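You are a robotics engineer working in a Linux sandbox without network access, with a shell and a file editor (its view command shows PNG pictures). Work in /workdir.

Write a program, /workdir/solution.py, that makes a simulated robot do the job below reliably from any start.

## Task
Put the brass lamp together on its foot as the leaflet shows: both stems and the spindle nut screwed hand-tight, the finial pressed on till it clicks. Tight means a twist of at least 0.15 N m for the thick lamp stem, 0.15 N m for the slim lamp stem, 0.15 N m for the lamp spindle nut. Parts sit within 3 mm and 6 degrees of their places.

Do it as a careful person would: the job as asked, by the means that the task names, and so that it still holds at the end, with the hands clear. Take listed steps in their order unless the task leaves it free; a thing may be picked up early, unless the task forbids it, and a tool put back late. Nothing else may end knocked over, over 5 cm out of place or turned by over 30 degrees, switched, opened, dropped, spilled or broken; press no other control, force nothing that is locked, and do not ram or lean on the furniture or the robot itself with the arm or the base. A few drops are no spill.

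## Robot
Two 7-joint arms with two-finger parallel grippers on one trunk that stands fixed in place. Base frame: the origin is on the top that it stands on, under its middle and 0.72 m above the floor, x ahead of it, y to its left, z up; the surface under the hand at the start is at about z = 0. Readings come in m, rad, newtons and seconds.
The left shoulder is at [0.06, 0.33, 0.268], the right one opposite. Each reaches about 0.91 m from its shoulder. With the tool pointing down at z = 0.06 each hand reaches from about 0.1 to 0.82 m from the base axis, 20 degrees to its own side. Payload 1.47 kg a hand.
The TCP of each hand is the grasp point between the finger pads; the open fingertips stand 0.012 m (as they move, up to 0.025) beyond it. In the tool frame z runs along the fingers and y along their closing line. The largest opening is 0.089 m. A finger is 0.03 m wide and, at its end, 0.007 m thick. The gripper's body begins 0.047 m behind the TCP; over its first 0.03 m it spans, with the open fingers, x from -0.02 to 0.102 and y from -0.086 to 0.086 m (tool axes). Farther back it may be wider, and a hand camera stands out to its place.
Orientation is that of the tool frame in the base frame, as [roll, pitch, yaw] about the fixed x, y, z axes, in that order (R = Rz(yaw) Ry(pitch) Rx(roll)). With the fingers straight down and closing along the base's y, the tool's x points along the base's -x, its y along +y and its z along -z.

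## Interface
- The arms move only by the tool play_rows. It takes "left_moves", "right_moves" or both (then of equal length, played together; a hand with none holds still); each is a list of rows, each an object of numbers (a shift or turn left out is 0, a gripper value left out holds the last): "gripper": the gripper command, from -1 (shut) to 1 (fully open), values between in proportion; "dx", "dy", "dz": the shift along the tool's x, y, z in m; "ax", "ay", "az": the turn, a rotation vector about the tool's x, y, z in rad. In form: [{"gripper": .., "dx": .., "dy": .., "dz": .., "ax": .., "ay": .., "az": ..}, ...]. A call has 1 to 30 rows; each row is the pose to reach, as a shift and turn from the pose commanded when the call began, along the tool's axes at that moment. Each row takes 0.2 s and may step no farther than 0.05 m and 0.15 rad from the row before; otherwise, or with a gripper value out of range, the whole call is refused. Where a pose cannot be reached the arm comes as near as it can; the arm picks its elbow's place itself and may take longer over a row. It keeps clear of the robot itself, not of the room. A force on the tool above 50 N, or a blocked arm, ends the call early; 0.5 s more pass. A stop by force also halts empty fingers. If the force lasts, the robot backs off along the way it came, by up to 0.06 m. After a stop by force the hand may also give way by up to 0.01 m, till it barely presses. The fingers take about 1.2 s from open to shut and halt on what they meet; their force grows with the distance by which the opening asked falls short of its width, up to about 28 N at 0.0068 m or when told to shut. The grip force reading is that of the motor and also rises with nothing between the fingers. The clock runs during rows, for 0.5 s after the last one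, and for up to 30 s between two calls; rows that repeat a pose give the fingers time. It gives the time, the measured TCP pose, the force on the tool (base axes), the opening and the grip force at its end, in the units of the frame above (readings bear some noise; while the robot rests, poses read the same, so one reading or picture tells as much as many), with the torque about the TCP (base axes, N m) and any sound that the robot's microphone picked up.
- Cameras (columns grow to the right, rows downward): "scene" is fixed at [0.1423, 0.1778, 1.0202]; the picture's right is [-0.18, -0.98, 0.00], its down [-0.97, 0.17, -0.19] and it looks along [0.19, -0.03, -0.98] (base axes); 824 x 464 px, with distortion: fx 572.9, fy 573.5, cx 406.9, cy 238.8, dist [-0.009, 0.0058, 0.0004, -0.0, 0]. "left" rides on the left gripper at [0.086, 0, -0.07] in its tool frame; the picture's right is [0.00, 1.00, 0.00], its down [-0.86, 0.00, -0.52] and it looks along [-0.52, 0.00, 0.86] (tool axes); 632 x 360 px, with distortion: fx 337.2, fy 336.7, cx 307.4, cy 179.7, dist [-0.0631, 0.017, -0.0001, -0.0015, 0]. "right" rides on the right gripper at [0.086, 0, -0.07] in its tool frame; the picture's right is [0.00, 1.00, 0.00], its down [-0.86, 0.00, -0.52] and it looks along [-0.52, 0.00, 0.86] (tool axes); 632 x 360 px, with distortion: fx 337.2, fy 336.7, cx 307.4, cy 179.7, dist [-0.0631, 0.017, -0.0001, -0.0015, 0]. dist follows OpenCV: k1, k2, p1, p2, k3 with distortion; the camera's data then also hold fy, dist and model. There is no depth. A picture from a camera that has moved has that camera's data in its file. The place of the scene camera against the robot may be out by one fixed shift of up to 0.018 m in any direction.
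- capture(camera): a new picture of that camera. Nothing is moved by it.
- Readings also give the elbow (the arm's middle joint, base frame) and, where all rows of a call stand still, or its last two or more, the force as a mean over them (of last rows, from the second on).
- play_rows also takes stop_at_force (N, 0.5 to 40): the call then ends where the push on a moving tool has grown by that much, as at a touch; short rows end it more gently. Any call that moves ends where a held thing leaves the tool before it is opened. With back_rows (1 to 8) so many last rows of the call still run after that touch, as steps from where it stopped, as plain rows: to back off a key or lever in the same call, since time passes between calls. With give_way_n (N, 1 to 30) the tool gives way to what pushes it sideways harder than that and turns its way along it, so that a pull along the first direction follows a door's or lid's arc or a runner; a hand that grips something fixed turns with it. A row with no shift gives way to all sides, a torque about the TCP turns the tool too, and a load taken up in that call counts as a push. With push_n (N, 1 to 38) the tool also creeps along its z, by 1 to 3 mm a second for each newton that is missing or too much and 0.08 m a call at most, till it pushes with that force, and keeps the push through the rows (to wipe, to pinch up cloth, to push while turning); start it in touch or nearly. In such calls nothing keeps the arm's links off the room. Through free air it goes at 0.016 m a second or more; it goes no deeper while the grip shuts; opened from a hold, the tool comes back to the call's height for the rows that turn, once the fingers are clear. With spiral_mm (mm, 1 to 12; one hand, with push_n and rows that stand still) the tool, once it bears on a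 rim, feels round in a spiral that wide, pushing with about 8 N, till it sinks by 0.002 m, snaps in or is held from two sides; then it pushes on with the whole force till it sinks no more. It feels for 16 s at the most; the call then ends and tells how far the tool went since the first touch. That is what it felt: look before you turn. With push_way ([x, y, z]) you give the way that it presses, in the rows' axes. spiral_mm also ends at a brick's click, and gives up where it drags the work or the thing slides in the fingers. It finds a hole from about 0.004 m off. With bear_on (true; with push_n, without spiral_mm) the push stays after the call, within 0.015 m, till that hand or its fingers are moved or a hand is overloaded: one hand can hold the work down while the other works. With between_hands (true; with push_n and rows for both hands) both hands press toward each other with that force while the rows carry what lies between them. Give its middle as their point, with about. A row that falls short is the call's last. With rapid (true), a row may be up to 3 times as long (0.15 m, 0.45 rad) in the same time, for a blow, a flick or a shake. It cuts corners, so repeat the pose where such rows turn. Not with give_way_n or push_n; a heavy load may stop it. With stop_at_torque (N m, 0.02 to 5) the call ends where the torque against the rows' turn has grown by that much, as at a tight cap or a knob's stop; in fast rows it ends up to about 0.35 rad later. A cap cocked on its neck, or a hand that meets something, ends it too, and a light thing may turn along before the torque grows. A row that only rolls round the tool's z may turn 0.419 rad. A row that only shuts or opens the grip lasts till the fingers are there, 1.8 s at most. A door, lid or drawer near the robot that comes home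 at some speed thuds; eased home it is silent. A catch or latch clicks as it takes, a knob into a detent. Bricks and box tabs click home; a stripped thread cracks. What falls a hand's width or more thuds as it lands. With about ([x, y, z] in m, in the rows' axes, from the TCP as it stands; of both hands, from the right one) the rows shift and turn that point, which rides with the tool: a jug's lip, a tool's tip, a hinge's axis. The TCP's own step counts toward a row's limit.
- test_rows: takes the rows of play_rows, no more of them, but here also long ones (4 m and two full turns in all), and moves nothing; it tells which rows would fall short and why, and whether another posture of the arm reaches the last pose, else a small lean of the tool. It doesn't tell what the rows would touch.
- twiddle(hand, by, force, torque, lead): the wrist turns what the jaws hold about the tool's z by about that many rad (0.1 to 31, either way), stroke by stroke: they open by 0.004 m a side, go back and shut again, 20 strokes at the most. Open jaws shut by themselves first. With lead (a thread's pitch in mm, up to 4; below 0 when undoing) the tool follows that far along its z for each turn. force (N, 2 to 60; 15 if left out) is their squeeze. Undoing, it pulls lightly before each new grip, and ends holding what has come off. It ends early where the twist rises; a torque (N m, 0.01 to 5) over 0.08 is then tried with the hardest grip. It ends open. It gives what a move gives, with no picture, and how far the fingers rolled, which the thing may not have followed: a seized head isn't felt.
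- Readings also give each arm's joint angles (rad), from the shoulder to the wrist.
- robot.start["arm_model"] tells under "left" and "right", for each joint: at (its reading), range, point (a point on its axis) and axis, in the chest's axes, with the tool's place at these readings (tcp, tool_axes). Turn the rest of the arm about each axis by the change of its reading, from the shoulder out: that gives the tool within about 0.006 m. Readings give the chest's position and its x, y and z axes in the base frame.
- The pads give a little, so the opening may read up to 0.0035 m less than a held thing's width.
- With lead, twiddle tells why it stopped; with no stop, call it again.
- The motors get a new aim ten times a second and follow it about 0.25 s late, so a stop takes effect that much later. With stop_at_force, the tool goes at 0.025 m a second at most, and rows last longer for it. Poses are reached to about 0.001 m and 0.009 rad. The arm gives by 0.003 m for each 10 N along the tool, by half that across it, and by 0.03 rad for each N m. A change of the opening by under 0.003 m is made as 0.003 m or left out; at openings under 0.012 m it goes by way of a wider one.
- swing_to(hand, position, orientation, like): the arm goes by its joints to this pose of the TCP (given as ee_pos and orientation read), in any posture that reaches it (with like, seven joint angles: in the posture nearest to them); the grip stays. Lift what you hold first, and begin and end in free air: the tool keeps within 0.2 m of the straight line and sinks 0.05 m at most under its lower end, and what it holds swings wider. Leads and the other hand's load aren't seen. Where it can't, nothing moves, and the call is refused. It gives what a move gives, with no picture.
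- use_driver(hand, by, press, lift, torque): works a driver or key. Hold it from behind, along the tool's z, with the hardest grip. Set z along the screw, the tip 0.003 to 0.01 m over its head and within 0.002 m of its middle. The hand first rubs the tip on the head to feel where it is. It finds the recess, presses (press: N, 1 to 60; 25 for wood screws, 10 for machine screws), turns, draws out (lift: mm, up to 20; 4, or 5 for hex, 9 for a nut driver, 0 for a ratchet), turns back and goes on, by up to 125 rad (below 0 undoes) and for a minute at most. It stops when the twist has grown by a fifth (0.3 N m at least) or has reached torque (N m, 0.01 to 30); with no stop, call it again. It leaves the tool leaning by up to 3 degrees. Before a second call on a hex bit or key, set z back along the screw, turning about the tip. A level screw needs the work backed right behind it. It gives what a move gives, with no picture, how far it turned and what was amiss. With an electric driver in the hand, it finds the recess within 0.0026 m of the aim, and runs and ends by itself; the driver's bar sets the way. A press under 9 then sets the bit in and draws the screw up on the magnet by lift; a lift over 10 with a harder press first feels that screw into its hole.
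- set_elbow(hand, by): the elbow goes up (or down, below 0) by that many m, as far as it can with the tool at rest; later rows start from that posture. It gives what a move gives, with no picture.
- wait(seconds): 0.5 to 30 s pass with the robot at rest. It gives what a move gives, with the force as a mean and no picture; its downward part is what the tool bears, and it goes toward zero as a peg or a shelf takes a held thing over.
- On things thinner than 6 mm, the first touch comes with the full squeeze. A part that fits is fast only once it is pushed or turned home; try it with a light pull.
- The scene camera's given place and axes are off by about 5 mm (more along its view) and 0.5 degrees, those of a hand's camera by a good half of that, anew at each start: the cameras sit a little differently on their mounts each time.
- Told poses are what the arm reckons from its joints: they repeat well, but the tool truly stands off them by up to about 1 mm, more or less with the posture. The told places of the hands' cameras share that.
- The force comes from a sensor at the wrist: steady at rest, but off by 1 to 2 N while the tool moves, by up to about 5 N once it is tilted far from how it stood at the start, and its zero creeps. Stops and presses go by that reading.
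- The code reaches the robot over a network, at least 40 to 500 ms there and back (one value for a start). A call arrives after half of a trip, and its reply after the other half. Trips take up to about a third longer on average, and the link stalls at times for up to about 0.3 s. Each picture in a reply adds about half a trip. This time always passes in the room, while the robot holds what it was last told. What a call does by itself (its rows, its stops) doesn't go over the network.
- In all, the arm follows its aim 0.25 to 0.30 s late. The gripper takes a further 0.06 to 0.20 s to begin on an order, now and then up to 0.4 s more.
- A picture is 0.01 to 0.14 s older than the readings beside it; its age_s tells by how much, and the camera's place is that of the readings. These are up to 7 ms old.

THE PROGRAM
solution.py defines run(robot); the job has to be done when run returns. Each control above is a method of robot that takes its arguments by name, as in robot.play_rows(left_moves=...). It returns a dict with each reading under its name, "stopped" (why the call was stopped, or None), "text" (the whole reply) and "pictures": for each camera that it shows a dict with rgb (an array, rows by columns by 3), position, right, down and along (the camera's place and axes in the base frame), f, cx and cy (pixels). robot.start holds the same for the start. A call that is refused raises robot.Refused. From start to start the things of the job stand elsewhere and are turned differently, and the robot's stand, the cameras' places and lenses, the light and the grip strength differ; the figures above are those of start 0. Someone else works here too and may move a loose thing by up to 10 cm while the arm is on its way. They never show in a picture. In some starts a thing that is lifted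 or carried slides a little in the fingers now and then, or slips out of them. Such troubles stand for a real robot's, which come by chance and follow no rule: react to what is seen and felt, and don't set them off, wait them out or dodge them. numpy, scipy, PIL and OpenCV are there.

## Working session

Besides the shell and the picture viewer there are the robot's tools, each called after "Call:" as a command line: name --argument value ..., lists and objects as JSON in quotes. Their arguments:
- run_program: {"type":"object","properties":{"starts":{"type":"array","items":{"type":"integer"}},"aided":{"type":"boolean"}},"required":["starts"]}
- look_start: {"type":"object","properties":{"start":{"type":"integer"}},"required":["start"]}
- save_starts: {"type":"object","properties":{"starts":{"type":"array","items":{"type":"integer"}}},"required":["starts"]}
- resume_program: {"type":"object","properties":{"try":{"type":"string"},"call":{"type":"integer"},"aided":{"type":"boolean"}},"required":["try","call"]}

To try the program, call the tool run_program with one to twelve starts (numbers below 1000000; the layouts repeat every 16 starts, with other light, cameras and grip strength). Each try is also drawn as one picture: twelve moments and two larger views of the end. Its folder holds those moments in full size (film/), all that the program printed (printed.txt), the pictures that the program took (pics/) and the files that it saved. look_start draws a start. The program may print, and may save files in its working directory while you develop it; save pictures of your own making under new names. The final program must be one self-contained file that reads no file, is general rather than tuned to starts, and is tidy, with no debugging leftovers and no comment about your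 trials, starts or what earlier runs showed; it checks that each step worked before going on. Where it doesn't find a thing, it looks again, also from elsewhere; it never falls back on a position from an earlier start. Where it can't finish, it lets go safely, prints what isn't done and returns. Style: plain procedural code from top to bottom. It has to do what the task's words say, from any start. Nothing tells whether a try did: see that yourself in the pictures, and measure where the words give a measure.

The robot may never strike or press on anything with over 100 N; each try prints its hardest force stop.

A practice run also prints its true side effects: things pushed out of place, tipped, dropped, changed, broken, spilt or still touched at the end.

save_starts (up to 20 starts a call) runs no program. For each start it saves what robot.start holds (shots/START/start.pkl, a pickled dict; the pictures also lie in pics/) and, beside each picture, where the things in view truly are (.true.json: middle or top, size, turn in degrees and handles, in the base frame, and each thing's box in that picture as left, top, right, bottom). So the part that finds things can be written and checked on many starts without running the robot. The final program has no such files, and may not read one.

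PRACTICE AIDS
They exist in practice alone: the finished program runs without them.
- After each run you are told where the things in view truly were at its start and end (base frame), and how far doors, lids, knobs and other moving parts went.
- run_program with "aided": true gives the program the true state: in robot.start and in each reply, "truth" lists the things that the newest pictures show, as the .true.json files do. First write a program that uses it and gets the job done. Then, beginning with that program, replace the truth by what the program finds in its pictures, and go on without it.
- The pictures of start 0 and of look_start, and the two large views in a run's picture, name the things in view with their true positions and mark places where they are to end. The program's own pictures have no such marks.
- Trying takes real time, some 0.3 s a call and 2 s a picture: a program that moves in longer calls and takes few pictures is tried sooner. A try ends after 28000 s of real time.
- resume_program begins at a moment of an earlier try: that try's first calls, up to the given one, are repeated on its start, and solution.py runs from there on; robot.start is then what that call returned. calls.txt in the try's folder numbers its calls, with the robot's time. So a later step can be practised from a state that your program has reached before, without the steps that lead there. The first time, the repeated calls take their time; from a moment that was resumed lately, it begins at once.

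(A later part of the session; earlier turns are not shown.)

```bash
cd /workdir && cat src/a_head.py src/h_task.py
```

```text
"""Puts the brass lamp together on its foot, in the order of the leaflet.

The hand nearer to the blue board does the work, and its camera finds the parts by their outlines. A part that
lies on its side, or that the hand can't take from above, is first stood on a free spot of the board.

A part is a dict with its name, the middle of its underside (p) and its axes (R, with z toward its top).
A pose of the tool is a pair p, R. Lengths are in m unless a name says mm.
"""
import itertools

import cv2
import numpy as np
from scipy.sparse.csgraph import dijkstra
from scipy.spatial.transform import Rotation

ORDER = ['dish', 'thick stem', 'bead', 'collar', 'slim stem', 'bowl', 'nut', 'finial']
SCREWED = ['thick stem', 'slim stem', 'nut']
FLAT_PARTS = ['bead', 'collar']

# Outlines of the turned parts, as (height, radius) from the underside up.
OUTLINE_MM = {
    'foot': [(0, 56), (5.7, 56), (9.5, 42), (17.5, 35.5), (28, 18), (30, 15), (34, 15), (34, 3.8), (49, 3.8)],
    'dish': [(0, 25), (5, 41), (13, 49.7), (14, 49.7)],
    'thick stem': [(0, 13.1), (4.7, 13.1), (8, 10.5), (13.7, 10.5), (20.8, 15.8), (32.5, 15.8), (46.6, 10.5),
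                   (52, 10.5), (53.2, 13.1), (57.3, 13.1), (57.3, 3.6), (96, 3.6)],
    'bead': [(0, 12.3), (2, 16.3), (6.3, 19.8), (13.7, 19.8), (18, 16.3), (20, 12.3)],
    'collar': [(0, 25.8), (10, 25.8)],
    'slim stem': [(0, 12.6), (3.7, 12.6), (7.7, 9), (34, 9), (38.5, 12.6), (42.2, 12.6), (42.2, 3.5), (57, 3.5)],
    'bowl': [(0, 18), (6, 32), (17, 40.1), (18, 40.1)],
    'nut': [(0, 12.1), (27, 12.1), (27.6, 8.2), (31, 8.2), (31, 3.9), (40, 3.9)],
    'finial': [(0, 11.4), (3.8, 11.4), (6.8, 12.6), (18.7, 12.6), (36, 2.2), (44, 0.8)],
}
SPOUT_GROWTH, SPOUT_ANGLE = 0.18, 0.125
# The height on each part at which the next one sits.
SHOULDER_MM = {'foot': 34, 'dish': 6, 'thick stem': 57.3, 'bead': 20, 'collar': 10, 'slim stem': 42.2, 'bowl': 6,
               'nut': 31, 'finial': 44}
# Where a part is gripped: its width there, the opening to come with, the heights between which the pads bear,
# and the height of the fingertips in a grip from above.
GRIP_MM = {
    'dish': (27, 33, 3, 6, 3),
    'thick stem': (31.6, 46, 21, 32.5, 26.5),
    'bead': (38.5, 52, 6.3, 13.7, 3),
    'collar': (51, 64, 2, 9, 2),
    'slim stem': (25.2, 39, 38.5, 42.2, 2),
    'bowl': (80, 89, 16, 18, 5),
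    'nut': (24.2, 38, 9, 23, 9),
    'finial': (26, 40, 8, 18.7, 3),
}
# How far over their seats these parts rest before they are turned or pressed home.
TRAVEL_MM = {'thick stem': 5.5, 'slim stem': 4.5, 'nut': 6.6, 'finial': 1.5}
PITCH_MM = 1.25
BOARD_TOP = 0.009
# How far behind the board the leaflet stands.
LEAFLET = 0.053
# How far from the board's middle the camera aims, in one round of views after another.
SPREADS = (0.1, 0.18, 0.04, 0.27)
WIDEST = 0.089
# How far the arm gives for each newton, sideways and upward.
GIVE = np.array([0.00013, 0.00013, 0.0004])
UP = np.array([0.0, 0.0, 1.0])
DOWN = np.diag([-1.0, 1.0, -1.0])
CELL, RIM = 0.0005, 0.06

# The robot, its last reply, the hand at work and what is known of the scene.
S = {}


# ---------------------------------------------------------------- handling the parts

def holding():
    return -0.0055 < reading('gripper_width') - S['grip']['width'] < 0.004


def let_go(back):
    set_grip(S['grip']['opening'])
    S['held'] = None
    shift(-back * tool()[1][:, 2])


def forget(name):
    S['held'] = None
    S['parts'].pop(name, None)


def held_as_seen(view):
    """The held part, fitted to a view of it: it may have slid or tipped between the pads."""
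    p, R = tool()
    part = in_room(S['held'], p, R)
    views = [without(view, other_parts())]
    ways = np.array([[*R[:, 0], 0, 0, 0], [*R[:, 2], 0, 0, 0], [0, 0, 0, *R[:, 1]]])
    seen = fit(part, views, ways, [0.003, 0.0007, 0.0007])
    slid = np.linalg.norm(seen['p'] - part['p']) > 0.0015 or seen['R'][:, 2] @ part['R'][:, 2] < 0.999
    return in_tool(seen, p, R) if likeness(seen, views) > 0.4 and slid else S['held']


def take(name, shunned):
    """Picks a part up and gives the grip that holds it; None if that failed. Grips that failed are added to shunned."""
    part = look_for(name)
    if not part:
        raise RuntimeError(f'the {name} was not found')
    grip = S['grip'] = plan_grip(part, shunned)
    if not grip:
        return forget(name)
    set_grip(grip['opening'])
    if not go(grip['posture']):
        return shunned.append(grip['pose'][1])
    views = [without(picture(), other_parts(name))]
    seen = fit(part, views, FLAT)
    if likeness(seen, views) < 0.35 or np.abs(seen['p'] - part['p']).max() > 0.01:
        return forget(name)

    start = tool()
    held = in_tool(part, *grip['pose'])
    R = seen['R'] @ held['R'].T
    p = seen['p'] - R @ held['p']
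    if move(p - 0.045 * R[:, 2], R, stop_at_force=8) and move(p - 0.006 * R[:, 2], R, 0.005, stop_at_force=5):
        # The dish's hub is low, so the fingertips go down till they touch the floor of the dish.
        move(p + 0.003 * R[:, 2] * (name == 'dish'), R, 0.001, stop_at_force=3)
    if np.linalg.norm(tool()[0] - p) < 0.003:
        set_grip(grip['width'] - 0.004)
        set_grip(grip['width'] - 0.008)
        if holding():
            S['held'] = in_tool(seen, *tool())
            S['held']['p'][1] = held['p'][1]
            del S['parts'][name]
            if shift(0.04 * UP, 0.006, stop_at_force=15) and holding():
                return grip
    shunned.append(R)
    set_grip(grip['opening'])
    forget(name)
    move(*start)
    return None


def set_down():
    """Stands or lays the held part on a free spot of the board, or else back where it was."""
    name, grip = S['held']['name'], S['grip']
    if holding():
        S['held'] = held_as_seen(picture())
        aim = 'lay' if grip['aim'] == 'lay' else 'stand'
        for spot in free_spots(S['held'], aim, grip['opening'], reading('joint angles')) + [grip]:
            if holding() and go(spot['posture']) and holding():
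                p, R = spot['pose']
                move(p + 0.008 * UP, R, 0.005, stop_at_force=4)
                break
    if holding():
        height = placed(held_balls(S['held']), *(value[None] for value in tool()))[0, :, 2].min()
        shift(-(height + 0.003) * UP, 0.001, stop_at_force=3)
    if not holding():
        return forget(name)
    part = in_room(S['held'], *tool())
    S['parts'][name] = stood(part, BOARD_TOP) if part['R'][2, 2] > 0.9 or name in FLAT_PARTS else part
    return let_go(0.05)


def grip_merit(name, stage):
    """How well a part can be gripped where it lies, once this many parts are on the lamp."""
    parts, shape = S['parts'], SHAPE['lamp']
    S['parts'] = {key: part for key, part in parts.items() if key not in ORDER[:stage]}
    SHAPE['lamp'] = make_shape(['foot'] + ORDER[:stage])
    grip = plan_grip(parts[name], [])
    S['parts'], SHAPE['lamp'] = parts, shape
    return grip['merit'] if grip else -9


def clear_lamps_reach():
    """Moves away the parts that the hand could hardly get at once the lamp has grown beside them."""
    for stage, name in enumerate(ORDER):
        shunned = []
        for _ in range(3):
            part = look_for(name)
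            near = part and np.linalg.norm((middle(part) - S['parts']['lamp']['p'])[:2]) < 0.22
            later = grip_merit(name, stage) if near else np.inf
            if later > 2 or grip_merit(name, 0) < later + 1:
                break
            if take(name, shunned):
                set_down()


# ---------------------------------------------------------------- building the lamp

def height_over_seat():
    return in_room(S['held'], *tool())['p'][2] - S['parts']['lamp']['p'][2] - SHAPE['lamp']['shoulder']


def come_beside_lamp():
    """Brings the held part upright beside the lamp's top, where the camera sees both."""
    lamp, held, shape = S['parts']['lamp'], S['held'], SHAPE['lamp']
    yaw, side = np.reshape(np.meshgrid(np.arange(0, 360, 15), [-0.1, 0.1]), (2, -1))
    R = about('z', yaw) @ held['R'].T
    home = lamp['p'] + shape['shoulder'] * UP - R @ held['p']
    beside = home + (shape['height'] - shape['shoulder'] + 0.025) * UP + side[:, None] * R[:, :, 1]
    postures, good = reachable(home, R, other_parts(), beside - home)
    room = np.min([*clearance(beside, R, np.vstack([hand_balls(WIDEST), held_balls(held)]), other_parts()),
                   *clearance(home, R, hand_balls(WIDEST), other_parts('lamp'))], 0)
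    cost = 0.2 * effort(postures) + 2 * np.maximum(np.abs(postures[:, 6]) - 1, 0) - 100 * np.minimum(room, 0.03)
    for k in [k for k in np.argsort(cost) if good[k] and room[k] > 0.005][:3]:
        if holding() and go(postures[k]):
            return holding()
    return False


def sight_lamp():
    """Measures the held part and the lamp in one view. True if both are upright and where they were thought to be."""
    view = picture()
    S['held'] = held_as_seen(view)
    views = [without(view, [in_room(S['held'], *tool())] + other_parts('lamp'))]
    lamp = fit(S['parts']['lamp'], views, FLAT[:2])
    if likeness(lamp, views) > 0.4:
        S['parts']['lamp'] = lamp
        return S['held']['R'][2, 2] < -0.998
    find_lamp(overview(SPREADS[0]))
    return False


def is_fast(rest, height):
    """Lifts the held part in small steps up to this height over its seat. True if it holds fast on the way."""
    for _ in range(30):
        force = reading('contact_force') - rest
        if force[2] < -4 or height_over_seat() > height or not holding():
            break
        shift(force * GIVE * (1, 1, force[2] > 0) + 0.002 * UP)
    return force[2] < -4 and holding()


def seat():
    """Feels the held part onto the lamp's stud, and starts its thread if it has one. True if it is there."""
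    name, shape, R = S['held']['name'], SHAPE['lamp'], tool()[1]
    home = S['parts']['lamp']['p'] + shape['shoulder'] * UP - R @ S['held']['p']
    stud = shape['stud'] - shape['shoulder']
    low = TRAVEL_MM[name] / 1000 + 0.001 if name in SCREWED else 0.0045
    if not move(home + (stud + 0.025) * UP, R, stop_at_force=15):
        return False
    rest = reading('contact_force')
    for offset in 0.0025 * np.array([(0, 0, 0), (0, 0, 0), (1, 0, 0), (-1, 0, 0), (0, 1, 0), (0, -1, 0)]):
        touched = (not move(home + offset + (stud + 0.005) * UP, R, 0.005, stop_at_force=4)
                   or not move(home + offset - 0.008 * UP, R, 0.001, stop_at_force=3))
        if touched and holding() and low < height_over_seat() < stud + 0.005:
            play([{}], push_n=8, spiral_mm=4)
        if touched and holding() and name in SCREWED:
            play([{'az': 0.15 * k} for k in range(1, 7)], push_n=6)
            low = 0
        down = touched and name not in SCREWED and height_over_seat() < low
        if down or is_fast(rest, stud + 0.005):
            ease(rest)
            return holding()
        if not holding():
            return False
    shift(0.02 * UP, stop_at_force=6)
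    return False


def tighten():
    """Turns the part on in small steps till the wrist feels it hand-tight."""
    rest, twist = reading('wrist_torque')[2], 0
    set_grip(0)
    for step in range(25):
        play([{'az': 0.025}])
        twist = max(twist, reading('wrist_torque')[2] - rest)
        if twist > np.interp(step, [6, 20], [0.26, 0.18]):
            return True
        if step > 5 and twist < 0.07:
            break
    set_grip(S['grip']['opening'])
    return False


def screw_on():
    """Runs the started part down its thread. True if it got tight, and not before it was home."""
    rolled = 0
    for _ in range(10):
        ask('twiddle', hand=S['hand'], by=31, force=15, torque=0.05, lead=PITCH_MM)
        rolled += float(told('fingers rolled') or 0)
        stiff = 'rose' in told('stopped')
        if height_over_seat() < 0:
            shift(-height_over_seat() * UP)
        if stiff and tighten():
            return rolled / (2 * np.pi) * PITCH_MM > TRAVEL_MM[S['held']['name']] - 2
    return False


def press_on():
    """Presses the finial home by its cone, on which the fingers can't slide down. True if it clicked."""
    for _ in range(3):
        if S['clicked']:
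            break
        set_grip(S['grip']['opening'])
        shift((0.022 - height_over_seat()) * UP, 0.008)
        rest = reading('contact_force')
        set_grip(0)
        # Each step also gives way sideways, or the bending arm would tip the lamp.
        for _ in range(40):
            force = reading('contact_force') - rest
            if S['clicked'] or force[2] > 46 or height_over_seat() < 0.008:
                break
            shift(force * GIVE * (1, 1, 0) - 0.001 * UP)
        ease(rest)
    return S['clicked']


def put_on(name):
    """Takes a part, standing it up first if need be, and puts it on the lamp for good."""
    shunned = []
    for _ in range(16):
        grip = take(name, shunned)
        S['clicked'] = False
        if grip and grip['aim'] != 'lamp':
            set_down()
        elif grip and come_beside_lamp() and sight_lamp() and seat():
            break
        elif grip:
            set_down()
            forget(name)
    else:
        raise RuntimeError(f'the {name} could not be put on')
    home = screw_on() if name in SCREWED else press_on() if name == 'finial' else True
    SHAPE['lamp'], before = make_shape(['foot'] + ORDER[:ORDER.index(name) + 1]), SHAPE['lamp']
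    let_go(SHAPE['lamp']['height'] - before['shoulder'] + 0.02)
    if not home:
        raise RuntimeError(f'the {name} would not go home')
    S['loose'].remove(name)


def check_lamp():
    views = []
    for _ in range(3):
        views += filter(None, [look_at(middle(S['parts']['lamp']), 0.33, views)])
        lamp = fit(S['parts']['lamp'], views[-1:], FLAT[:2])
        if likeness(lamp, views[-1:]) > 0.4:
            return
    raise RuntimeError('the lamp does not look as in the leaflet')


# ---------------------------------------------------------------- the job

def withdraw():
    if S['held']:
        set_down()
    if S['board'] and not go(rest_posture(S['hand'], 0.15)):
        shift(0.1 * UP, stop_at_force=8)


def run(robot):
    S.update(robot=robot, reply=robot.start, model=robot.start['arm_model'], chest=np.array(robot.start['chest position']),
             mount=np.zeros(6), board=None, parts={}, loose=list(ORDER), held=None, grip=None, clicked=False)
    SHAPE['lamp'] = make_shape(['foot'])
    try:
        S['board'] = first_sight()
        S['hand'], idle = ('left', 'right') if S['board']['p'][1] > 0 else ('right', 'left')
        swing(idle, rest_posture(idle, 0.07))
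        survey(measure_camera())
        clear_lamps_reach()
        for name in ORDER:
            put_on(name)
        check_lamp()
        print('The lamp is together.')
    except (RuntimeError, robot.Refused) as trouble:
        print(f"Not done: {trouble}. Parts not yet on the lamp for good: {', '.join(S['loose']) or 'none'}.")
    withdraw()
```

```bash
cd /workdir && cat src/e_move.py src/f_find.py
```

```text
# ---------------------------------------------------------------- moving

def ask(control, **arguments):
    S['reply'] = getattr(S['robot'], control)(**arguments)
    S['clicked'] |= 'snap' in told('heard') or 'click' in told('heard')
    return S['reply']


def told(name):
    """What the last reply says under this name."""
    return S['reply']['text'].partition(name + ':')[2].partition('\n')[0]


def reading(name):
    return np.array(S['reply'][f"{S['hand']}_{name}"])


def tool():
    return reading('ee_pos'), Rotation.from_euler('xyz', reading('orientation')).as_matrix()


def play(rows, **options):
    """Plays rows; true if they ran to their end."""
    reply = ask('play_rows', **{S['hand'] + '_moves': rows}, **options)
    return not reply['stopped'] and 'out of reach' not in reply['text']


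def rows_to(p, R, step):
    here, axes = tool()
    way = np.concatenate([(p - here) @ axes, Rotation.from_matrix(axes.T @ R).as_rotvec()])
    count = int(np.clip(max(np.linalg.norm(way[:3]) / step, np.linalg.norm(way[3:]) / 0.06) + 0.99, 1, 30))
    return [dict(zip(('dx', 'dy', 'dz', 'ax', 'ay', 'az'), (way * (k + 1) / count).tolist())) for k in range(count)]


def move(p, R, step=0.015, **options):
    return play(rows_to(p, R, step), **options)


def shift(way, step=0.015, **options):
    p, R = tool()
    return move(p + way, R, step, **options)


def set_grip(width):
    play([{'gripper': float(np.clip(2 * width / WIDEST - 1, -1, 1))}])


def ease(rest):
    """Gives way till the tool bears about what it did at rest."""
    for _ in range(4):
        force = reading('contact_force') - rest
        if np.linalg.norm(force) > 1.5:
            shift(force * GIVE, 0.003)


def swing(hand, posture):
    """Swings an arm to a posture. Gives 'there', 'stopped' or 'refused'."""
    _, _, p, R = arm_frames(hand, posture[None])
    try:
        reply = ask('swing_to', hand=hand, position=p[0].tolist(), like=posture.tolist(),
                    orientation=Rotation.from_matrix(R[0]).as_euler('xyz').tolist())
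    except S['robot'].Refused:
        return 'refused'
    return 'stopped' if reply['stopped'] else 'there'


def risk(start, end, first, last):
    """What a swing costs for passing close to the lamp; without end if the arm or its load may touch something.

    The first leg of a way may begin close by a thing, and the last one end so.
    """
    balls = hand_balls(reading('gripper_width'))
    if S['held']:
        balls = np.vstack([balls, held_balls(S['held'])])
    postures = np.linspace(start, end, 40)
    _, _, p, R = arm_frames(S['hand'], postures)
    along = np.cumsum(np.linalg.norm(np.diff(p, axis=0, prepend=p[:1]), axis=1))

    def lack(gaps, wanted):
        eased = [gaps[0] + 0.1 * along] * first + [gaps[-1] + 0.1 * (along[-1] - along)] * last
        return max(np.max(np.min([np.full(40, wanted), *eased], 0) - 0.002 - gaps), 0)

    if lack(np.min([*clearance(p, R, balls, other_parts()), arm_clearance(postures, other_parts())], 0), 0.02):
        return np.inf
    return sum(400 * lack((distance(part, placed(balls, p, R)) - balls[:, 3]).min(1), 0.04)
               for part in other_parts() if part['name'] == 'lamp')


def go(goal):
    """Swings the arm to a posture by the best clear way, with stops higher up if need be. True if it got there."""
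    hand = S['hand']
    ends = np.array([reading('joint angles'), goal])
    _, _, p, R = arm_frames(hand, ends)
    rises = np.repeat([0.05, 0.11, 0.18, 0.27], 2)[:, None] * UP
    raised = solve_arm(hand, np.tile(p, (4, 1)) + rises, np.tile(R, (4, 1, 1)), np.tile(ends, (4, 1)))[0]
    high = [[turned, -0.35, 0, 1.9, 0, 1.35, ends[:, 6].mean()] for turned in np.linspace(*ends[:, 0], 3)]
    stops = np.vstack([ends, raised, high])
    costs = 1.5 + np.abs(stops[:, None] - stops).max(2)
    here, checked, refusals = 0, [], 0
    while here != 1:
        onward = dijkstra(costs.T.copy(), indices=1, return_predecessors=True)[1]
        if onward[here] < 0 or refusals > 5:
            return False
        start = here
        while (start, onward[start]) in checked:
            start = onward[start]
        if start != 1:
            end = onward[start]
            costs[start, end] += risk(stops[start], stops[end], int(start == 0), int(end == 1))
            checked.append((start, end))
            continue
        outcome = swing(hand, stops[onward[here]])
        if outcome == 'stopped':
            return False
        if outcome == 'refused':
            costs[here, onward[here]] = np.inf
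            refusals += 1
        else:
            here = onward[here]
    return True


def reachable(p, R, parts, back=None):
    """Postures for tool poses (or for those poses shifted by back), and which of them the arm can safely take."""
    postures, good = solve_arm(S['hand'], p, R)
    good &= arm_clearance(postures, parts) > 0
    if back is not None:
        near = postures
        postures, also = solve_arm(S['hand'], p + back, R, near)
        good &= also & (np.abs(postures - near).max(1) < 0.7)
    return postures, good


def effort(postures):
    return np.abs(postures - reading('joint angles')).max(1)


def picture():
    ask('wait', seconds=0.5)
    return study(S['robot'].capture(camera=S['hand'])['pictures'][S['hand']], tool(), reading('gripper_width'))


def look_at(target, reach, earlier=(), heading=None):
    """A view of the target from about this far, from another side than the earlier views; None if there is none."""
    yaw, lean, far = np.reshape(np.meshgrid(np.arange(0, 360, 20), [0, 15, 30, 45, 60], [1, 1.2, 1.5]), (3, -1))
    R = about('z', yaw) @ about('y', lean) @ DOWN
    sight = R @ [-0.517, 0, 0.856]
    eye = target - reach * far[:, None] * sight
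    p = eye - R @ [0.086, 0, -0.07]
    postures, good = reachable(p, R, other_parts())
    good &= np.min(clearance(p, R, hand_balls(WIDEST), other_parts()), 0) > 0.02
    cost = 0.2 * effort(postures) + 4 * far + np.abs(lean - 20) / 60
    line = np.linspace(target - 0.08 * sight, eye, 12, axis=1)
    cost += 5 * (np.minimum(robot_gaps(line) + 0.02, room_gaps(line, other_parts())).min(1) < 0.02)
    for view in earlier:
        cost += 20 * np.maximum(sight @ view['along'] - 0.85, 0)
        good &= sight @ view['along'] < 0.96
    if heading is not None:
        cost += 2 - 2 * np.cos(np.radians(yaw - heading))
    for k in [k for k in np.argsort(cost) if good[k]][:6]:
        if go(postures[k]):
            return without(picture(), [in_room(S['held'], *tool())] if S['held'] else [])
    return None


# ---------------------------------------------------------------- finding the parts

def overview(spread):
    """Views from above of the board and what is about it."""
    board = S['board']
    views = []
    for corner, heading in (((1, 1), 200), ((1, -1), 160), ((-1, -1), 110), ((-1, 1), 250)):
        offset = spread * np.array([*corner, 0]) * (0.7, 1, 0) - (0.02, 0, 0)
        views.append(look_at(board['p'] + board['R'] @ offset, 0.42, heading=heading))
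    return [view for view in views if view]


def first_sight():
    """The board, roughly. If the first picture doesn't show it, the arms make way and all cameras look."""
    board = find_board([study(S['robot'].start['pictures']['scene'])])
    for hand, camera in itertools.product(('left', 'right'), ('scene', 'left', 'right')):
        if not board:
            swing(hand, rest_posture(hand, 0.15))
            board = find_board([study(S['robot'].capture(camera=camera)['pictures'][camera])])
    if not board:
        raise RuntimeError('the board was not found')
    return board


def large_parts(views):
    """The foot, the dish and the bowl, judged view by view, as the views of an unmeasured camera disagree."""
    patches = [[stood(part, BOARD_TOP) for _, part in fits] for fits in scan(['lamp', 'dish', 'bowl'], views)[:4]]
    return choose([[(np.mean([likeness(fit(part, [view], FLAT[:2]), [view]) for view in views]), part)
                    for part in parts] for parts in patches], 0.35)


def measure_camera():
    """Finds the board and the foot, and measures the camera's error on the foot. Gives the views of the board."""
    for spread in SPREADS:
        S['mount'] = np.zeros(6)
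        views = overview(spread)
        S['board'] = find_board(views) or S['board']
        found = large_parts(views)
        if 'lamp' not in found:
            continue
        foot = S['parts']['lamp'] = found['lamp']
        outward = np.degrees(np.arctan2(*(foot['p'] - shoulder(S['hand']))[1::-1]))
        postures, good = solve_arm(S['hand'], foot['p'] + np.outer([0.125, 0.19, 0.125, 0.19], UP),
                                   about('z', outward + np.array([315, 225, 135, 45])) @ DOWN)
        close = [picture() for posture in postures[good] if go(posture)]
        calibrate(views + close, [part for part in found.values() if over_board(part['p']) > 0.02])
        if likeness(fit(foot, views + close, FLAT[:2]), close) > 0.5:
            S['board'] = find_board(views) or S['board']
            return views
    raise RuntimeError('the foot was not found')


def find_lamp(views):
    """Measures where the lamp stands, from elsewhere if these views don't tell. Gives the views with it blanked out."""
    for views in itertools.chain([views], map(overview, SPREADS[1:])):
        lamp = locate(S['parts']['lamp'], views)
        if not upright(lamp) or likeness(lamp, views) < 0.5:
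            lamp = choose(scan(['lamp'], views), 0.5).get('lamp')
        if lamp and upright(lamp):
            S['parts']['lamp'] = lamp
            return [without(view, [lamp]) for view in views]
    raise RuntimeError('the lamp was not seen standing')


def survey(views):
    """Finds the lamp and the loose parts in these views. A small part in a new place is looked at from near by."""
    views = find_lamp(views)
    known = {name: part for name, part in S['parts'].items() if name == 'lamp' or likeness(part, views) > 0.55}
    names = [name for name in S['loose'] if name not in known]
    patches = sorted(scan(names, [without(view, known.values()) for view in views]), key=lambda fits: -fits[0][0])
    S['parts'] = {**known, **{k: fits[0][1] for k, fits in enumerate(patches)}}
    checked = []
    for fits in patches:
        score, part = fits[0]
        if len(choose(checked, 0.55)) == len(names):
            break
        if score < 0.6 or part['name'] not in ('dish', 'bowl', 'collar'):
            close = []
            for _ in range(2):
                close += filter(None, [look_at(middle(part), 0.19, close)])
            others = [*known.values(), *choose(checked, 0.55).values()]
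            fits = identify(names, [without(view, others) for view in views + close], middle(part))
        checked.append(fits)
    S['parts'] = {**known, **choose(checked, 0.4)}


def look_for(name):
    """The part as last seen; if it isn't known, the board and its surroundings are searched for it."""
    for spread in SPREADS:
        if name in S['parts']:
            break
        set_grip(WIDEST)
        survey(overview(spread))
    return S['parts'].get(name)
```

```bash
cd /workdir && cat src/g_plan.py src/d_arm.py; tail -n 95 solution.py
```

```text
# ---------------------------------------------------------------- choosing grips and spots

def grip_measures(name, lengthwise=False):
    length = SHAPE[name]['height']
    return np.array([length, length + 0.016, length / 2, length / 2, 0] if lengthwise else np.divide(GRIP_MM[name], 1000))


def in_tool(part, p, R):
    return dict(part, p=(part['p'] - p) @ R, R=R.T @ part['R'])


def in_room(held, p, R):
    return dict(held, p=p + R @ held['p'], R=R @ held['R'])


def top_grips(part):
    """Tool poses that take a part from above, along its axis."""
    width, _, _, _, tips = grip_measures(part['name'])
    R = part['R'] @ about('z', np.arange(0, 360, 36 if part['name'] == 'bowl' else 10)) @ DOWN
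    p = np.tile(part['p'] + part['R'][:, 2] * (tips + fingertip(width)), (len(R), 1))
    if part['name'] == 'bowl':
        # The pads bear on the rim between the spouts, set off toward the side where there is more room between them.
        p += 0.009 * R[:, :, 0] * np.tile([[1], [-1]], (5, 1))
    return p, R


def slanted_grips(part, aim, lengthwise):
    """Tool poses that take a part at any slant, as deep as the floor lets them, and how far the pads cover it."""
    width, opening, low, high, _ = grip_measures(part['name'], lengthwise)
    axis = part['R'][:, 2]
    pitches = [90] if lengthwise else np.arange(0, 73, 8) if aim == 'stand' else np.arange(30, 151, 10)
    spin, pitch, flip, aside = np.reshape(np.meshgrid(np.arange(0, 360, 5), pitches, [0, 180],
                                                      np.linspace(-0.009, 0.009, 5)), (4, -1))
    R = part['R'] @ about('z', spin) @ about('y', pitch) @ about('z', flip + 90 * lengthwise) @ DOWN
    useful = (R[:, 2, 2] < -0.4) & (np.abs(R[:, 2, 1]) < 0.65)
    R, aside = R[useful], aside[useful]
    rise = UP - R[:, 2, 1:2] * R[:, :, 1]
    rise /= rise[:, 2:]
    p = part['p'] + axis * (low + high) / 2 + R @ [0, 0, 0.011 - fingertip(width)]
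    p += aside[:, None] * np.cross(rise, R[:, :, 1])
    tips = hand_balls(width, opening)
    tips = tips[tips[:, 3] == 0]
    for _ in range(4):
        if aim == 'stand':
            p += axis * np.maximum(0.0022 - ((placed(tips, p, R) - part['p']) @ axis).min(1), 0)[:, None]
        points = placed(tips, p, R)
        height = points[..., 2] - BOARD_TOP * (over_board(points) > -0.003)
        p += rise * np.maximum(0.001 - height.min(1), 0)[:, None]
    x, _, z = np.moveaxis((part['p'] + np.outer(np.linspace(low, high, 7), axis) - p[:, None]) @ R, -1, 0)
    cover = np.minimum(0.015 - np.abs(x), fingertip(width) - z) + 0.002 * (lengthwise and part['name'] != 'finial')
    return p, R, np.clip(cover, 0, 0.006).mean(1)


def rank_grips(part, lengthwise, p, R, merit, shunned):
    """Of these grips the ones that the hand has room for and the arm can reach, the best first, with their postures."""
    width, opening = grip_measures(part['name'], lengthwise)[:2]
    others = other_parts(part['name'])
    balls = hand_balls(width, opening)
    top = part['p'] + part['R'][:, 2] * SHAPE[part['name']]['height']
    back = -R[:, :, 2] * np.maximum(0.06, 0.05 + np.sum((p - top) * R[:, :, 2], 1))[:, None]
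    hard, soft = np.min([clearance(p + way, R, balls, others) for way in (0, back / 3, back, 0.04 * UP)], 0)
    body = balls[balls[:, 3] > 0.02]
    over_part = (distance(part, placed(body, p, R)) - body[:, 3]).min(1)
    merit = merit + 150 * np.minimum(soft, 0.012) + 400 * np.minimum(soft - 0.003, 0)
    for bad in shunned:
        merit = merit - 3 * (np.einsum('nij,ij->n', R, bad) > 2.85)
    kept = np.flatnonzero((hard > 0) & (soft > -0.015) & (over_part > 0))
    if not len(kept):
        return []
    postures, good = reachable(p[kept], R[kept], others, back[kept])
    good &= reachable(p[kept] + 0.04 * UP, R[kept], others)[1]
    merit = merit[kept] - 0.05 * effort(postures) - 0.1 * np.abs(postures[:, 4])
    return [{'pose': (p[kept[k]], R[kept[k]]), 'posture': postures[k], 'merit': merit[k], 'width': width,
             'opening': opening} for k in np.argsort(-merit) if good[k]]


def free_spots(held, aim, opening, near):
    """A few tool poses that set a held part down on the board where the next grip is easy, and postures above them."""
    name, board = held['name'], S['board']
    others = other_parts(name)
    x, y = np.reshape(np.meshgrid(np.arange(-0.2, 0.21, 0.025), np.arange(-0.2, 0.21, 0.025)), (2, -1))
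    spots = board['p'] + np.column_stack([x, y, np.full(len(x), BOARD_TOP)]) @ board['R'].T
    spread = SHAPE[name]['size' if aim == 'lay' else 'radius']
    column = spots[:, None] + np.outer([0.01, 0.05, 0.17], UP)
    room = np.min([distance(part, column).min(1) for part in others] + [over_board(spots) + 0.01], 0) - spread
    outward = np.linalg.norm((spots - shoulder(S['hand']))[:, :2], axis=1)
    usable = np.flatnonzero((room > 0.025) & (outward > 0.28) & (outward < 0.6))
    if not len(usable):
        return []
    spot, yaw = np.reshape(np.meshgrid(usable, np.arange(0, 360, 20)), (2, -1))
    # A long part is laid level; a flat one that can't be set down flat is let go aslant, and settles by itself.
    axis = held['R'][:, 2] * (-np.sign(held['R'][2, 2]) if name in FLAT_PARTS else 1)
    tilt = 0 if aim == 'stand' else max(np.arccos(-axis[2]) - 0.5, 0) if name in FLAT_PARTS else np.pi / 2
    above = np.cross(axis, np.cross(axis, [1e-6, 0, 1]))
    above /= np.linalg.norm(above)
    R = about('z', yaw) @ turn([0, tilt, 0]) @ np.array([-above, np.cross(above, axis), axis])
    p = spots[spot] - R @ middle(held) * (1, 1, 0) - UP * (held_balls(held)[:, :3] @ R[0, 2]).min()
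    back = -0.05 * R[:, :, 2]
    hard, soft = np.min([clearance(p + way, R, hand_balls(opening), others) for way in (0, back, 0.04 * UP)], 0)
    good = (hard > -0.001) & (soft > 0.008)
    if aim == 'lay' and name not in FLAT_PARTS:
        after, centre = about('z', yaw) @ about('y', 18) @ about('z', 180) @ DOWN, spots[spot] + 0.025 * UP
        good &= clearance(centre, after, hand_balls(grip_measures(name)[1]), others)[1] > 0.012
        good &= reachable(centre, after, others, -0.06 * after[:, :, 2])[1]
    kept = np.flatnonzero(good)
    if not len(kept):
        return []
    postures, good = reachable(p[kept], R[kept], others, np.tile(0.04 * UP, (len(kept), 1)))
    good &= solve_arm(S['hand'], (p + back)[kept], R[kept], postures)[1]
    merit = (40 * np.minimum(soft[kept], 0.04) + 25 * np.minimum(room[spot[kept]], 0.06)
             + 20 * np.minimum(arm_clearance(postures, others), 0.06) - 0.3 * np.abs(postures - near).max(1))
    return [{'pose': (p[kept[k]], R[kept[k]]), 'posture': postures[k]} for k in np.argsort(-merit) if good[k]][:20:5]


def plan_grip(part, shunned):
    """The grip to take a part with, and its aim: to go on the lamp, to stand the part up, or only to lay it elsewhere."""
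    name = part['name']
    plans = []
    if upright(part) or name in ('dish', 'bowl'):
        plans = [dict(grip, aim='lamp' if upright(part) else 'stand')
                 for grip in rank_grips(part, False, *top_grips(part), 4, shunned)[:1]]
    for aim, lengthwise, drawback in (('stand', False, 0), ('lay', False, 1), ('lay', True, 1.5)):
        if name in ('dish', 'bowl') or any(plan['merit'] > 3.5 for plan in plans) or aim == 'lay' and upright(part):
            break
        if grip_measures(name, lengthwise)[1] > WIDEST:
            continue
        p, R, cover = slanted_grips(part, aim, lengthwise)
        firm = cover > 0.001
        merit = 700 * np.minimum(cover, 0.004) + 100 * cover - 1.5 * np.abs(R[:, 2, 1]) - 0.5 * (R[:, 2, 2] + 1) - drawback
        tried = []
        for grip in rank_grips(part, lengthwise, p[firm], R[firm], merit[firm], shunned) if firm.any() else []:
            held = in_tool(part, *grip['pose'])
            if all(held['R'][:, 2] @ axis < 0.999 for axis in tried):
                tried.append(held['R'][:, 2])
                if free_spots(held, aim, grip['opening'], grip['posture']):
                    plans.append(dict(grip, aim=aim))
                    break
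    return max(plans, key=lambda plan: plan['merit'], default=None)


# ---------------------------------------------------------------- the arms and the room they have

def arm_frames(hand, postures):
    """Joint points, joint axes and tool poses for postures (n by 7)."""
    model = S['model'][hand]
    R, p = np.tile(np.eye(3), (len(postures), 1, 1)), np.tile(S['chest'], (len(postures), 1))
    points, axes = [], []
    for point, axis, angle in zip(np.array(model['point']), np.array(model['axis']), (postures - model['at']).T):
        points.append(R @ point + p)
        axes.append(R @ axis)
        R = R @ turn(np.outer(angle, axis))
        p = points[-1] - R @ point
    return np.stack(points, 1), np.stack(axes, 1), R @ model['tcp'] + p, R @ np.transpose(model['tool_axes'])


def shoulder(hand):
    return S['chest'] + S['model'][hand]['point'][0]


def solve_arm(hand, p, R, seed=None):
    """Postures with the elbow up for tool poses, and which of them truly reach theirs, well inside the joints' ranges."""
    low, high = np.array(S['model'][hand]['range']).T + np.outer([1, -1], [0.3, 0.3, 0.3, 0.07, 0.4, 0.5, 0.25])
    if seed is None:
        way = p - 0.25 * R[:, :, 2] - shoulder(hand)
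        postures = np.tile([0, 0.2, 0, 1.9, 0, 1.3, 0], (len(p), 1))
        postures[:, 0] = S['model'][hand]['axis'][0][2] * np.arctan2(way[:, 1], way[:, 0])
        _, axes, _, now = arm_frames(hand, postures)
        across = np.einsum('nij,ni->nj', now, R[:, :, 1])
        postures[:, 6] = np.arctan2(-across[:, 0], across[:, 1]) * np.sum(axes[:, 6] * now[:, :, 2], 1)
    else:
        postures = seed * [1, 1, 0, 1, 1, 1, 1]
    for _ in range(40 if seed is None else 20):
        points, axes, tcp, now = arm_frames(hand, postures)
        miss = np.hstack([p - tcp, 0.3 * Rotation.from_matrix(R @ now.transpose(0, 2, 1)).as_rotvec()])
        slopes = np.concatenate([np.cross(axes, tcp[:, None] - points), 0.3 * axes], 2)
        slopes[:, 2] = 0
        step = (slopes @ np.linalg.solve(slopes.transpose(0, 2, 1) @ slopes + 2e-4 * np.eye(6), miss[..., None]))[..., 0]
        postures += step / np.maximum(1, np.abs(step).max(1, keepdims=True) / 0.3)
        postures[:, 6] = (postures[:, 6] + np.pi) % (2 * np.pi) - np.pi
        postures[:, :6] = np.clip(postures[:, :6], low[:6], high[:6])
    return postures, (np.linalg.norm(miss, axis=1) < 0.0005) & (np.abs(postures[:, 6]) < high[6])


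def rest_posture(hand, height):
    """A posture with the hand ahead of its shoulder and this much above it."""
    side = np.sign(shoulder(hand)[1])
    p = shoulder(hand) + (0.27, -0.08 * side, height)
    return solve_arm(hand, p[None], (about('z', 180 - 20 * side) @ DOWN)[None])[0][0]


def hand_balls(*widths):
    """Balls (x, y, z, radius) in the tool's frame that cover the gripper, its camera and its fingers at these openings."""
    balls = [(0, -0.03, -0.072, 0.025), (0, 0, -0.072, 0.025), (0, 0.03, -0.072, 0.025), (0, -0.012, -0.11, 0.043),
             (0, 0.012, -0.11, 0.043), (0, 0, -0.16, 0.055), (0, 0, -0.2, 0.06), (0, 0, -0.25, 0.07),
             (0.084, -0.01, -0.078, 0.028), (0.084, 0.01, -0.078, 0.028), (0.065, 0, -0.12, 0.035)]
    for width, side in itertools.product(widths, (-1, 1)):
        finger = [(x, y, back, 0) for x in np.linspace(-0.015, 0.015, 5)
                  for y, back in ((0, 0), (0.007, 0), (0, 0.01), (0.013, 0.01), (0, 0.023), (0.013, 0.023))]
        finger += [(0, 0.012, 0.042, 0.017), (0, 0.025, 0.062, 0.018)]
        balls += [(x, side * (width / 2 + y), fingertip(width) - back, radius) for x, y, back, radius in finger]
    return np.array(balls)


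def held_balls(held):
    """Points on a part, given in the tool's frame, as balls."""
    rings = [(radius * np.cos(angle), radius * np.sin(angle), height)
             for height, radius in OUTLINE_MM[held['name']] + [(0, 0), (0, 12)]
             for angle in np.linspace(0, 2 * np.pi, int(radius / 2) + 1)]
    return np.column_stack([held['p'] + np.array(rings) / 1000 @ held['R'].T, np.zeros(len(rings))])


def floor_gaps(points):
    """How far the points are from the table and the board."""
    return np.minimum(points[..., 2], np.maximum(points[..., 2] - BOARD_TOP, -over_board(points)))


def robot_gaps(points):
    """How far the points are from the room that the robot keeps round the arm's column and its camera mast."""
    off_column = np.linalg.norm((points - shoulder(S['hand']))[..., :2], axis=-1)
    around_shoulder = np.linalg.norm(points - shoulder(S['hand']), axis=-1) - 0.13
    return np.minimum.reduce([off_column - 0.08, around_shoulder, np.linalg.norm(points[..., :2], axis=-1) - 0.08])


def room_gaps(points, parts):
    """How far the points are from the parts, and from the room left to the leaflet and the tea things round the board."""
    x, y, z = np.moveaxis((points - S['board']['p']) @ S['board']['R'], -1, 0)
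    far, left, right = S['board']['half'][0] - x, S['board']['half'][1] - y, S['board']['half'][1] + y
    zones = [(0.81 * (far + LEAFLET) + 0.59 * z, z - 0.28),
             (left + 0.03, z - 0.085, far - 0.3), (left + 0.075, z - 0.175, far - 0.38),
             (right + 0.045, z - 0.025, far - 0.32), (right + 0.035, z - 0.105, far - 0.09),
             (right + 0.14, z - 0.2, far - 0.11)]
    return np.minimum.reduce([np.maximum.reduce(zone) for zone in zones] + [distance(part, points) for part in parts])


def placed(balls, p, R):
    return p[:, None] + balls[:, :3] @ R.transpose(0, 2, 1)


def clearance(p, R, balls, parts):
    """For tool poses, the least gap from the balls to the floor and the robot, and that to all else."""
    batches = (placed(balls, p[k:k + 300], R[k:k + 300]) for k in range(0, len(p), 300))
    return np.hstack([[(np.minimum(floor_gaps(points), robot_gaps(points)) - balls[:, 3]).min(1),
                       (room_gaps(points, parts) - balls[:, 3]).min(1)] for points in batches])


def arm_clearance(postures, parts):
    """The least gap from the wrist and the forearm to the things in the room."""
    joints = arm_frames(S['hand'], postures)[0]
    points = joints[:, 4:5] + np.array([0, 0.25, 0.5, 0.75])[:, None] * (joints[:, 3:4] - joints[:, 4:5])
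    return (np.minimum(floor_gaps(points), room_gaps(points, parts)) - [0.065, 0.085, 0.1, 0.1]).min(1)


def other_parts(name=None):
    return [part for part in S['parts'].values() if part['name'] != name]
    except (RuntimeError, robot.Refused) as trouble:
        print(f"Not done: {trouble}. Parts not yet on the lamp for good: {', '.join(S['loose']) or 'none'}.")
    withdraw()


# ======== dev wrapper
import pickle, time, traceback, sys
LOG = open('log.txt', 'w')
STD=('ee_pos','orientation','contact_force','wrist_torque','gripper_width','grasp_force','joint angles','elbow','time_s','chest','joints allow','mean force','truth')
KEY={'thick stem':'thick','slim stem':'slim','nut':'nut','finial':'finial','dish':'dish','bowl':'oil bowl','bead':'bead','collar':'collar','lamp':'lamp foot'}
D = {'calls': 0, 'depth': 0, 'pics': 0, 'truth': {}}
def log(*a):
    print('  ' * D['depth'] + ' '.join(str(x) for x in a), file=LOG, flush=True)
def mm(v): return '[' + ' '.join(f'{x*1000:.1f}' for x in v) + ']'
def desc(p):
    if not p: return 'None'
    a=p['R'][:,2]; return f"{p['name']} mid {mm(middle(p))} az {np.degrees(np.arctan2(a[1],a[0])):.0f} tilt {np.degrees(np.arccos(np.clip(a[2],-1,1))):.1f}"
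def tru(name):
    t=[v for k,v in D['truth'].items() if KEY[name] in k]
    return f"truth {mm(t[0]['centre'])} tilt {t[0].get('tilt')}" if t else ''
def snap(tag):
    pickle.dump(({k:v for k,v in S.items() if k not in ('robot','reply')}, {k:v for k,v in S['reply'].items() if k!='pictures'}), open(f"S{D['calls']:03d}_{tag}.pkl",'wb'))
class Spy:
    def __init__(s, robot): s.r = robot; s.start = robot.start; s.Refused = robot.Refused
    def __getattr__(s, name):
        def call(**kw):
            D['calls'] += 1
            try: r = getattr(s.r, name)(**kw)
            except s.r.Refused as e:
                log(D['calls'], name, 'REFUSED', e); raise
            for t in r.get('truth') or []: D['truth'][t['name']] = t
            h = S.get('hand', 'left')
            if name == 'capture':
                D['pics'] += 1
                pickle.dump((r['pictures'][kw['camera']], {k:v for k,v in S['reply'].items() if k!='pictures'}, r.get('truth')), open(f"P{D['calls']:03d}.pkl",'wb'))
                log(D['calls'], 'capture', D['pics']); return r
            if name == 'test_rows': log(D['calls'], name, r['text']); return r
            extra=[l for l in r['text'].split('\n') if not any(k in l.split(':')[0] for k in STD)]
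            opt={k:v for k,v in kw.items() if k not in ('left_moves','right_moves','position','orientation','like','hand','seconds')}
            rows=kw.get(h+'_moves')
            what=f"{len(rows)}x" + ','.join(f"{k}{v*(1000 if k[0]=='d' else 1):.2g}" for k,v in rows[-1].items() if abs(v)>(3e-4 if k[0]=='d' else 0.01)) if rows else name
            if name != 'wait' or extra:
                extra=[e.replace('stopped in row ','STOP ').replace(' (left hand)','').replace('the force on the tool changed by as much as was asked','force').split('; the commanded')[0] for e in extra]
                log(D['calls'], f"t{r['time_s']:.0f}", what, *[f'{k}={v}' for k,v in opt.items()], mm(r[h+'_ee_pos']), 'F', *r[h+'_contact_force'], 'Tz', r[h+'_wrist_torque'][2], f"w{r[h+'_gripper_width']*1000:.1f}/{r[h+'_grasp_force']}", *(['q', np.round(r[h+'_joint angles'],1).tolist()] if name=='swing_to' else []), *([f'h{(in_room(S["held"], r[h+"_ee_pos"], Rotation.from_euler("xyz", r[h+"_orientation"]).as_matrix())["p"][2] - 0.009 - SHAPE["lamp"]["shoulder"])*1e3:.1f}'] if S['held'] and D['depth'] and D.get('on') else []), *extra)
            return r
        return call
def traced(name, show=lambda r, *a: r, keep=False):
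    inner = globals()[name]
    def outer(*a, **k):
        if keep: snap(name)
        if name in ('seat','take','set_down'): D['on'] = name == 'seat'
        if keep is not None: log('>', name, *[x for x in a if isinstance(x, str)])
        D['depth'] += keep is not None
        try: r = inner(*a, **k)
        finally: D['depth'] -= keep is not None
        log('<', name, show(r, *a))
        return r
    globals()[name] = outer
def gdesc(g, part=None, *a):
    if not g: return None
    p,R=g['pose']
    return f"{g['aim']} merit {g['merit']:.1f} w {g['width']*1e3:.0f} lean {np.degrees(np.arccos(min(1,-R[2,2]))):.0f} roll {np.degrees(np.arcsin(R[2,1])):.0f}" + (f" pitch {np.degrees(np.arccos(np.clip(-R[:,2]@part['R'][:,2],-1,1))):.0f} of {desc(part)}" if isinstance(part, dict) else '')
def hdesc(h): return f"base {mm(h['p'])} axis {np.round(h['R'][:,2],3)}"
traced('put_on', keep=True); traced('take', gdesc, True); traced('set_down', keep=True); traced('seat', lambda r: f'{r} gap {height_over_seat()*1e3:.1f} ' + tru(S['held']['name']), True); traced('screw_on', keep=True); traced('press_on', keep=True)
traced('plan_grip', gdesc, None); traced('clear_lamps_reach', keep=True); traced('tighten'); traced('withdraw'); traced('sight_lamp', keep=True)
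traced('measure_camera', lambda r: f"mount {mm(S['mount'])} board {mm(S['board']['p'])} {mm(S['board']['half'])}")
traced('survey', lambda r, *a: ''.join(f"\n      {desc(p)} {tru(n)}" for n, p in S['parts'].items()), True)
traced('held_as_seen', lambda r, *a: hdesc(S['held']) + ' -> ' + hdesc(r), None)
_like = likeness
def likeness(part, views):
    r = _like(part, views)
    who = sys._getframe(1).f_code.co_name
    if who in ('take', 'sight_lamp', 'held_as_seen', 'survey', 'check_lamp', 'measure_camera', '<genexpr>') and (who!='<genexpr>' or sys._getframe(2).f_code.co_name=='measure_camera'): log('  like', who, f'{r:.2f}', desc(part), tru(part['name']))
    if who in ('take', 'sight_lamp', 'held_as_seen', 'check_lamp'): pickle.dump((part, [{k: x for k, x in v.items() if k not in ('rays', 'blue')} for v in views], S['mount'], S['loose']), open(f"L{D['calls']:03d}_{who}.pkl", 'wb'))
    return r
_go = go
def go(*a):
    r = _go(*a)
    if not r: log('go FAILED'); snap('gofail'); pickle.dump(a, open(f"G{D['calls']:03d}.pkl", 'wb'))
    return r
_run = run
def run(robot):
    t = time.process_time()
    try:
        if RESUME:
            D['calls'] = FIRST; S.update(pickle.loads(RESUME)[0]); S.update(robot=Spy(robot), reply=robot.start)
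            SHAPE['lamp'] = make_shape(['foot'] + [n for n in ORDER if n not in S['loose']])
            ask('wait', seconds=0.5)
            resumed()
        else:
            _run(Spy(robot))
    except Exception:
        print(traceback.format_exc()[-1200:]); log(traceback.format_exc())
    print(f"loose {S['loose']} calls {D['calls']} pics {D['pics']} t {S['reply']['time_s']:.0f} cpu {time.process_time()-t:.0f} rss {__import__('resource').getrusage(0).ru_maxrss//1024}")
RESUME = None
```

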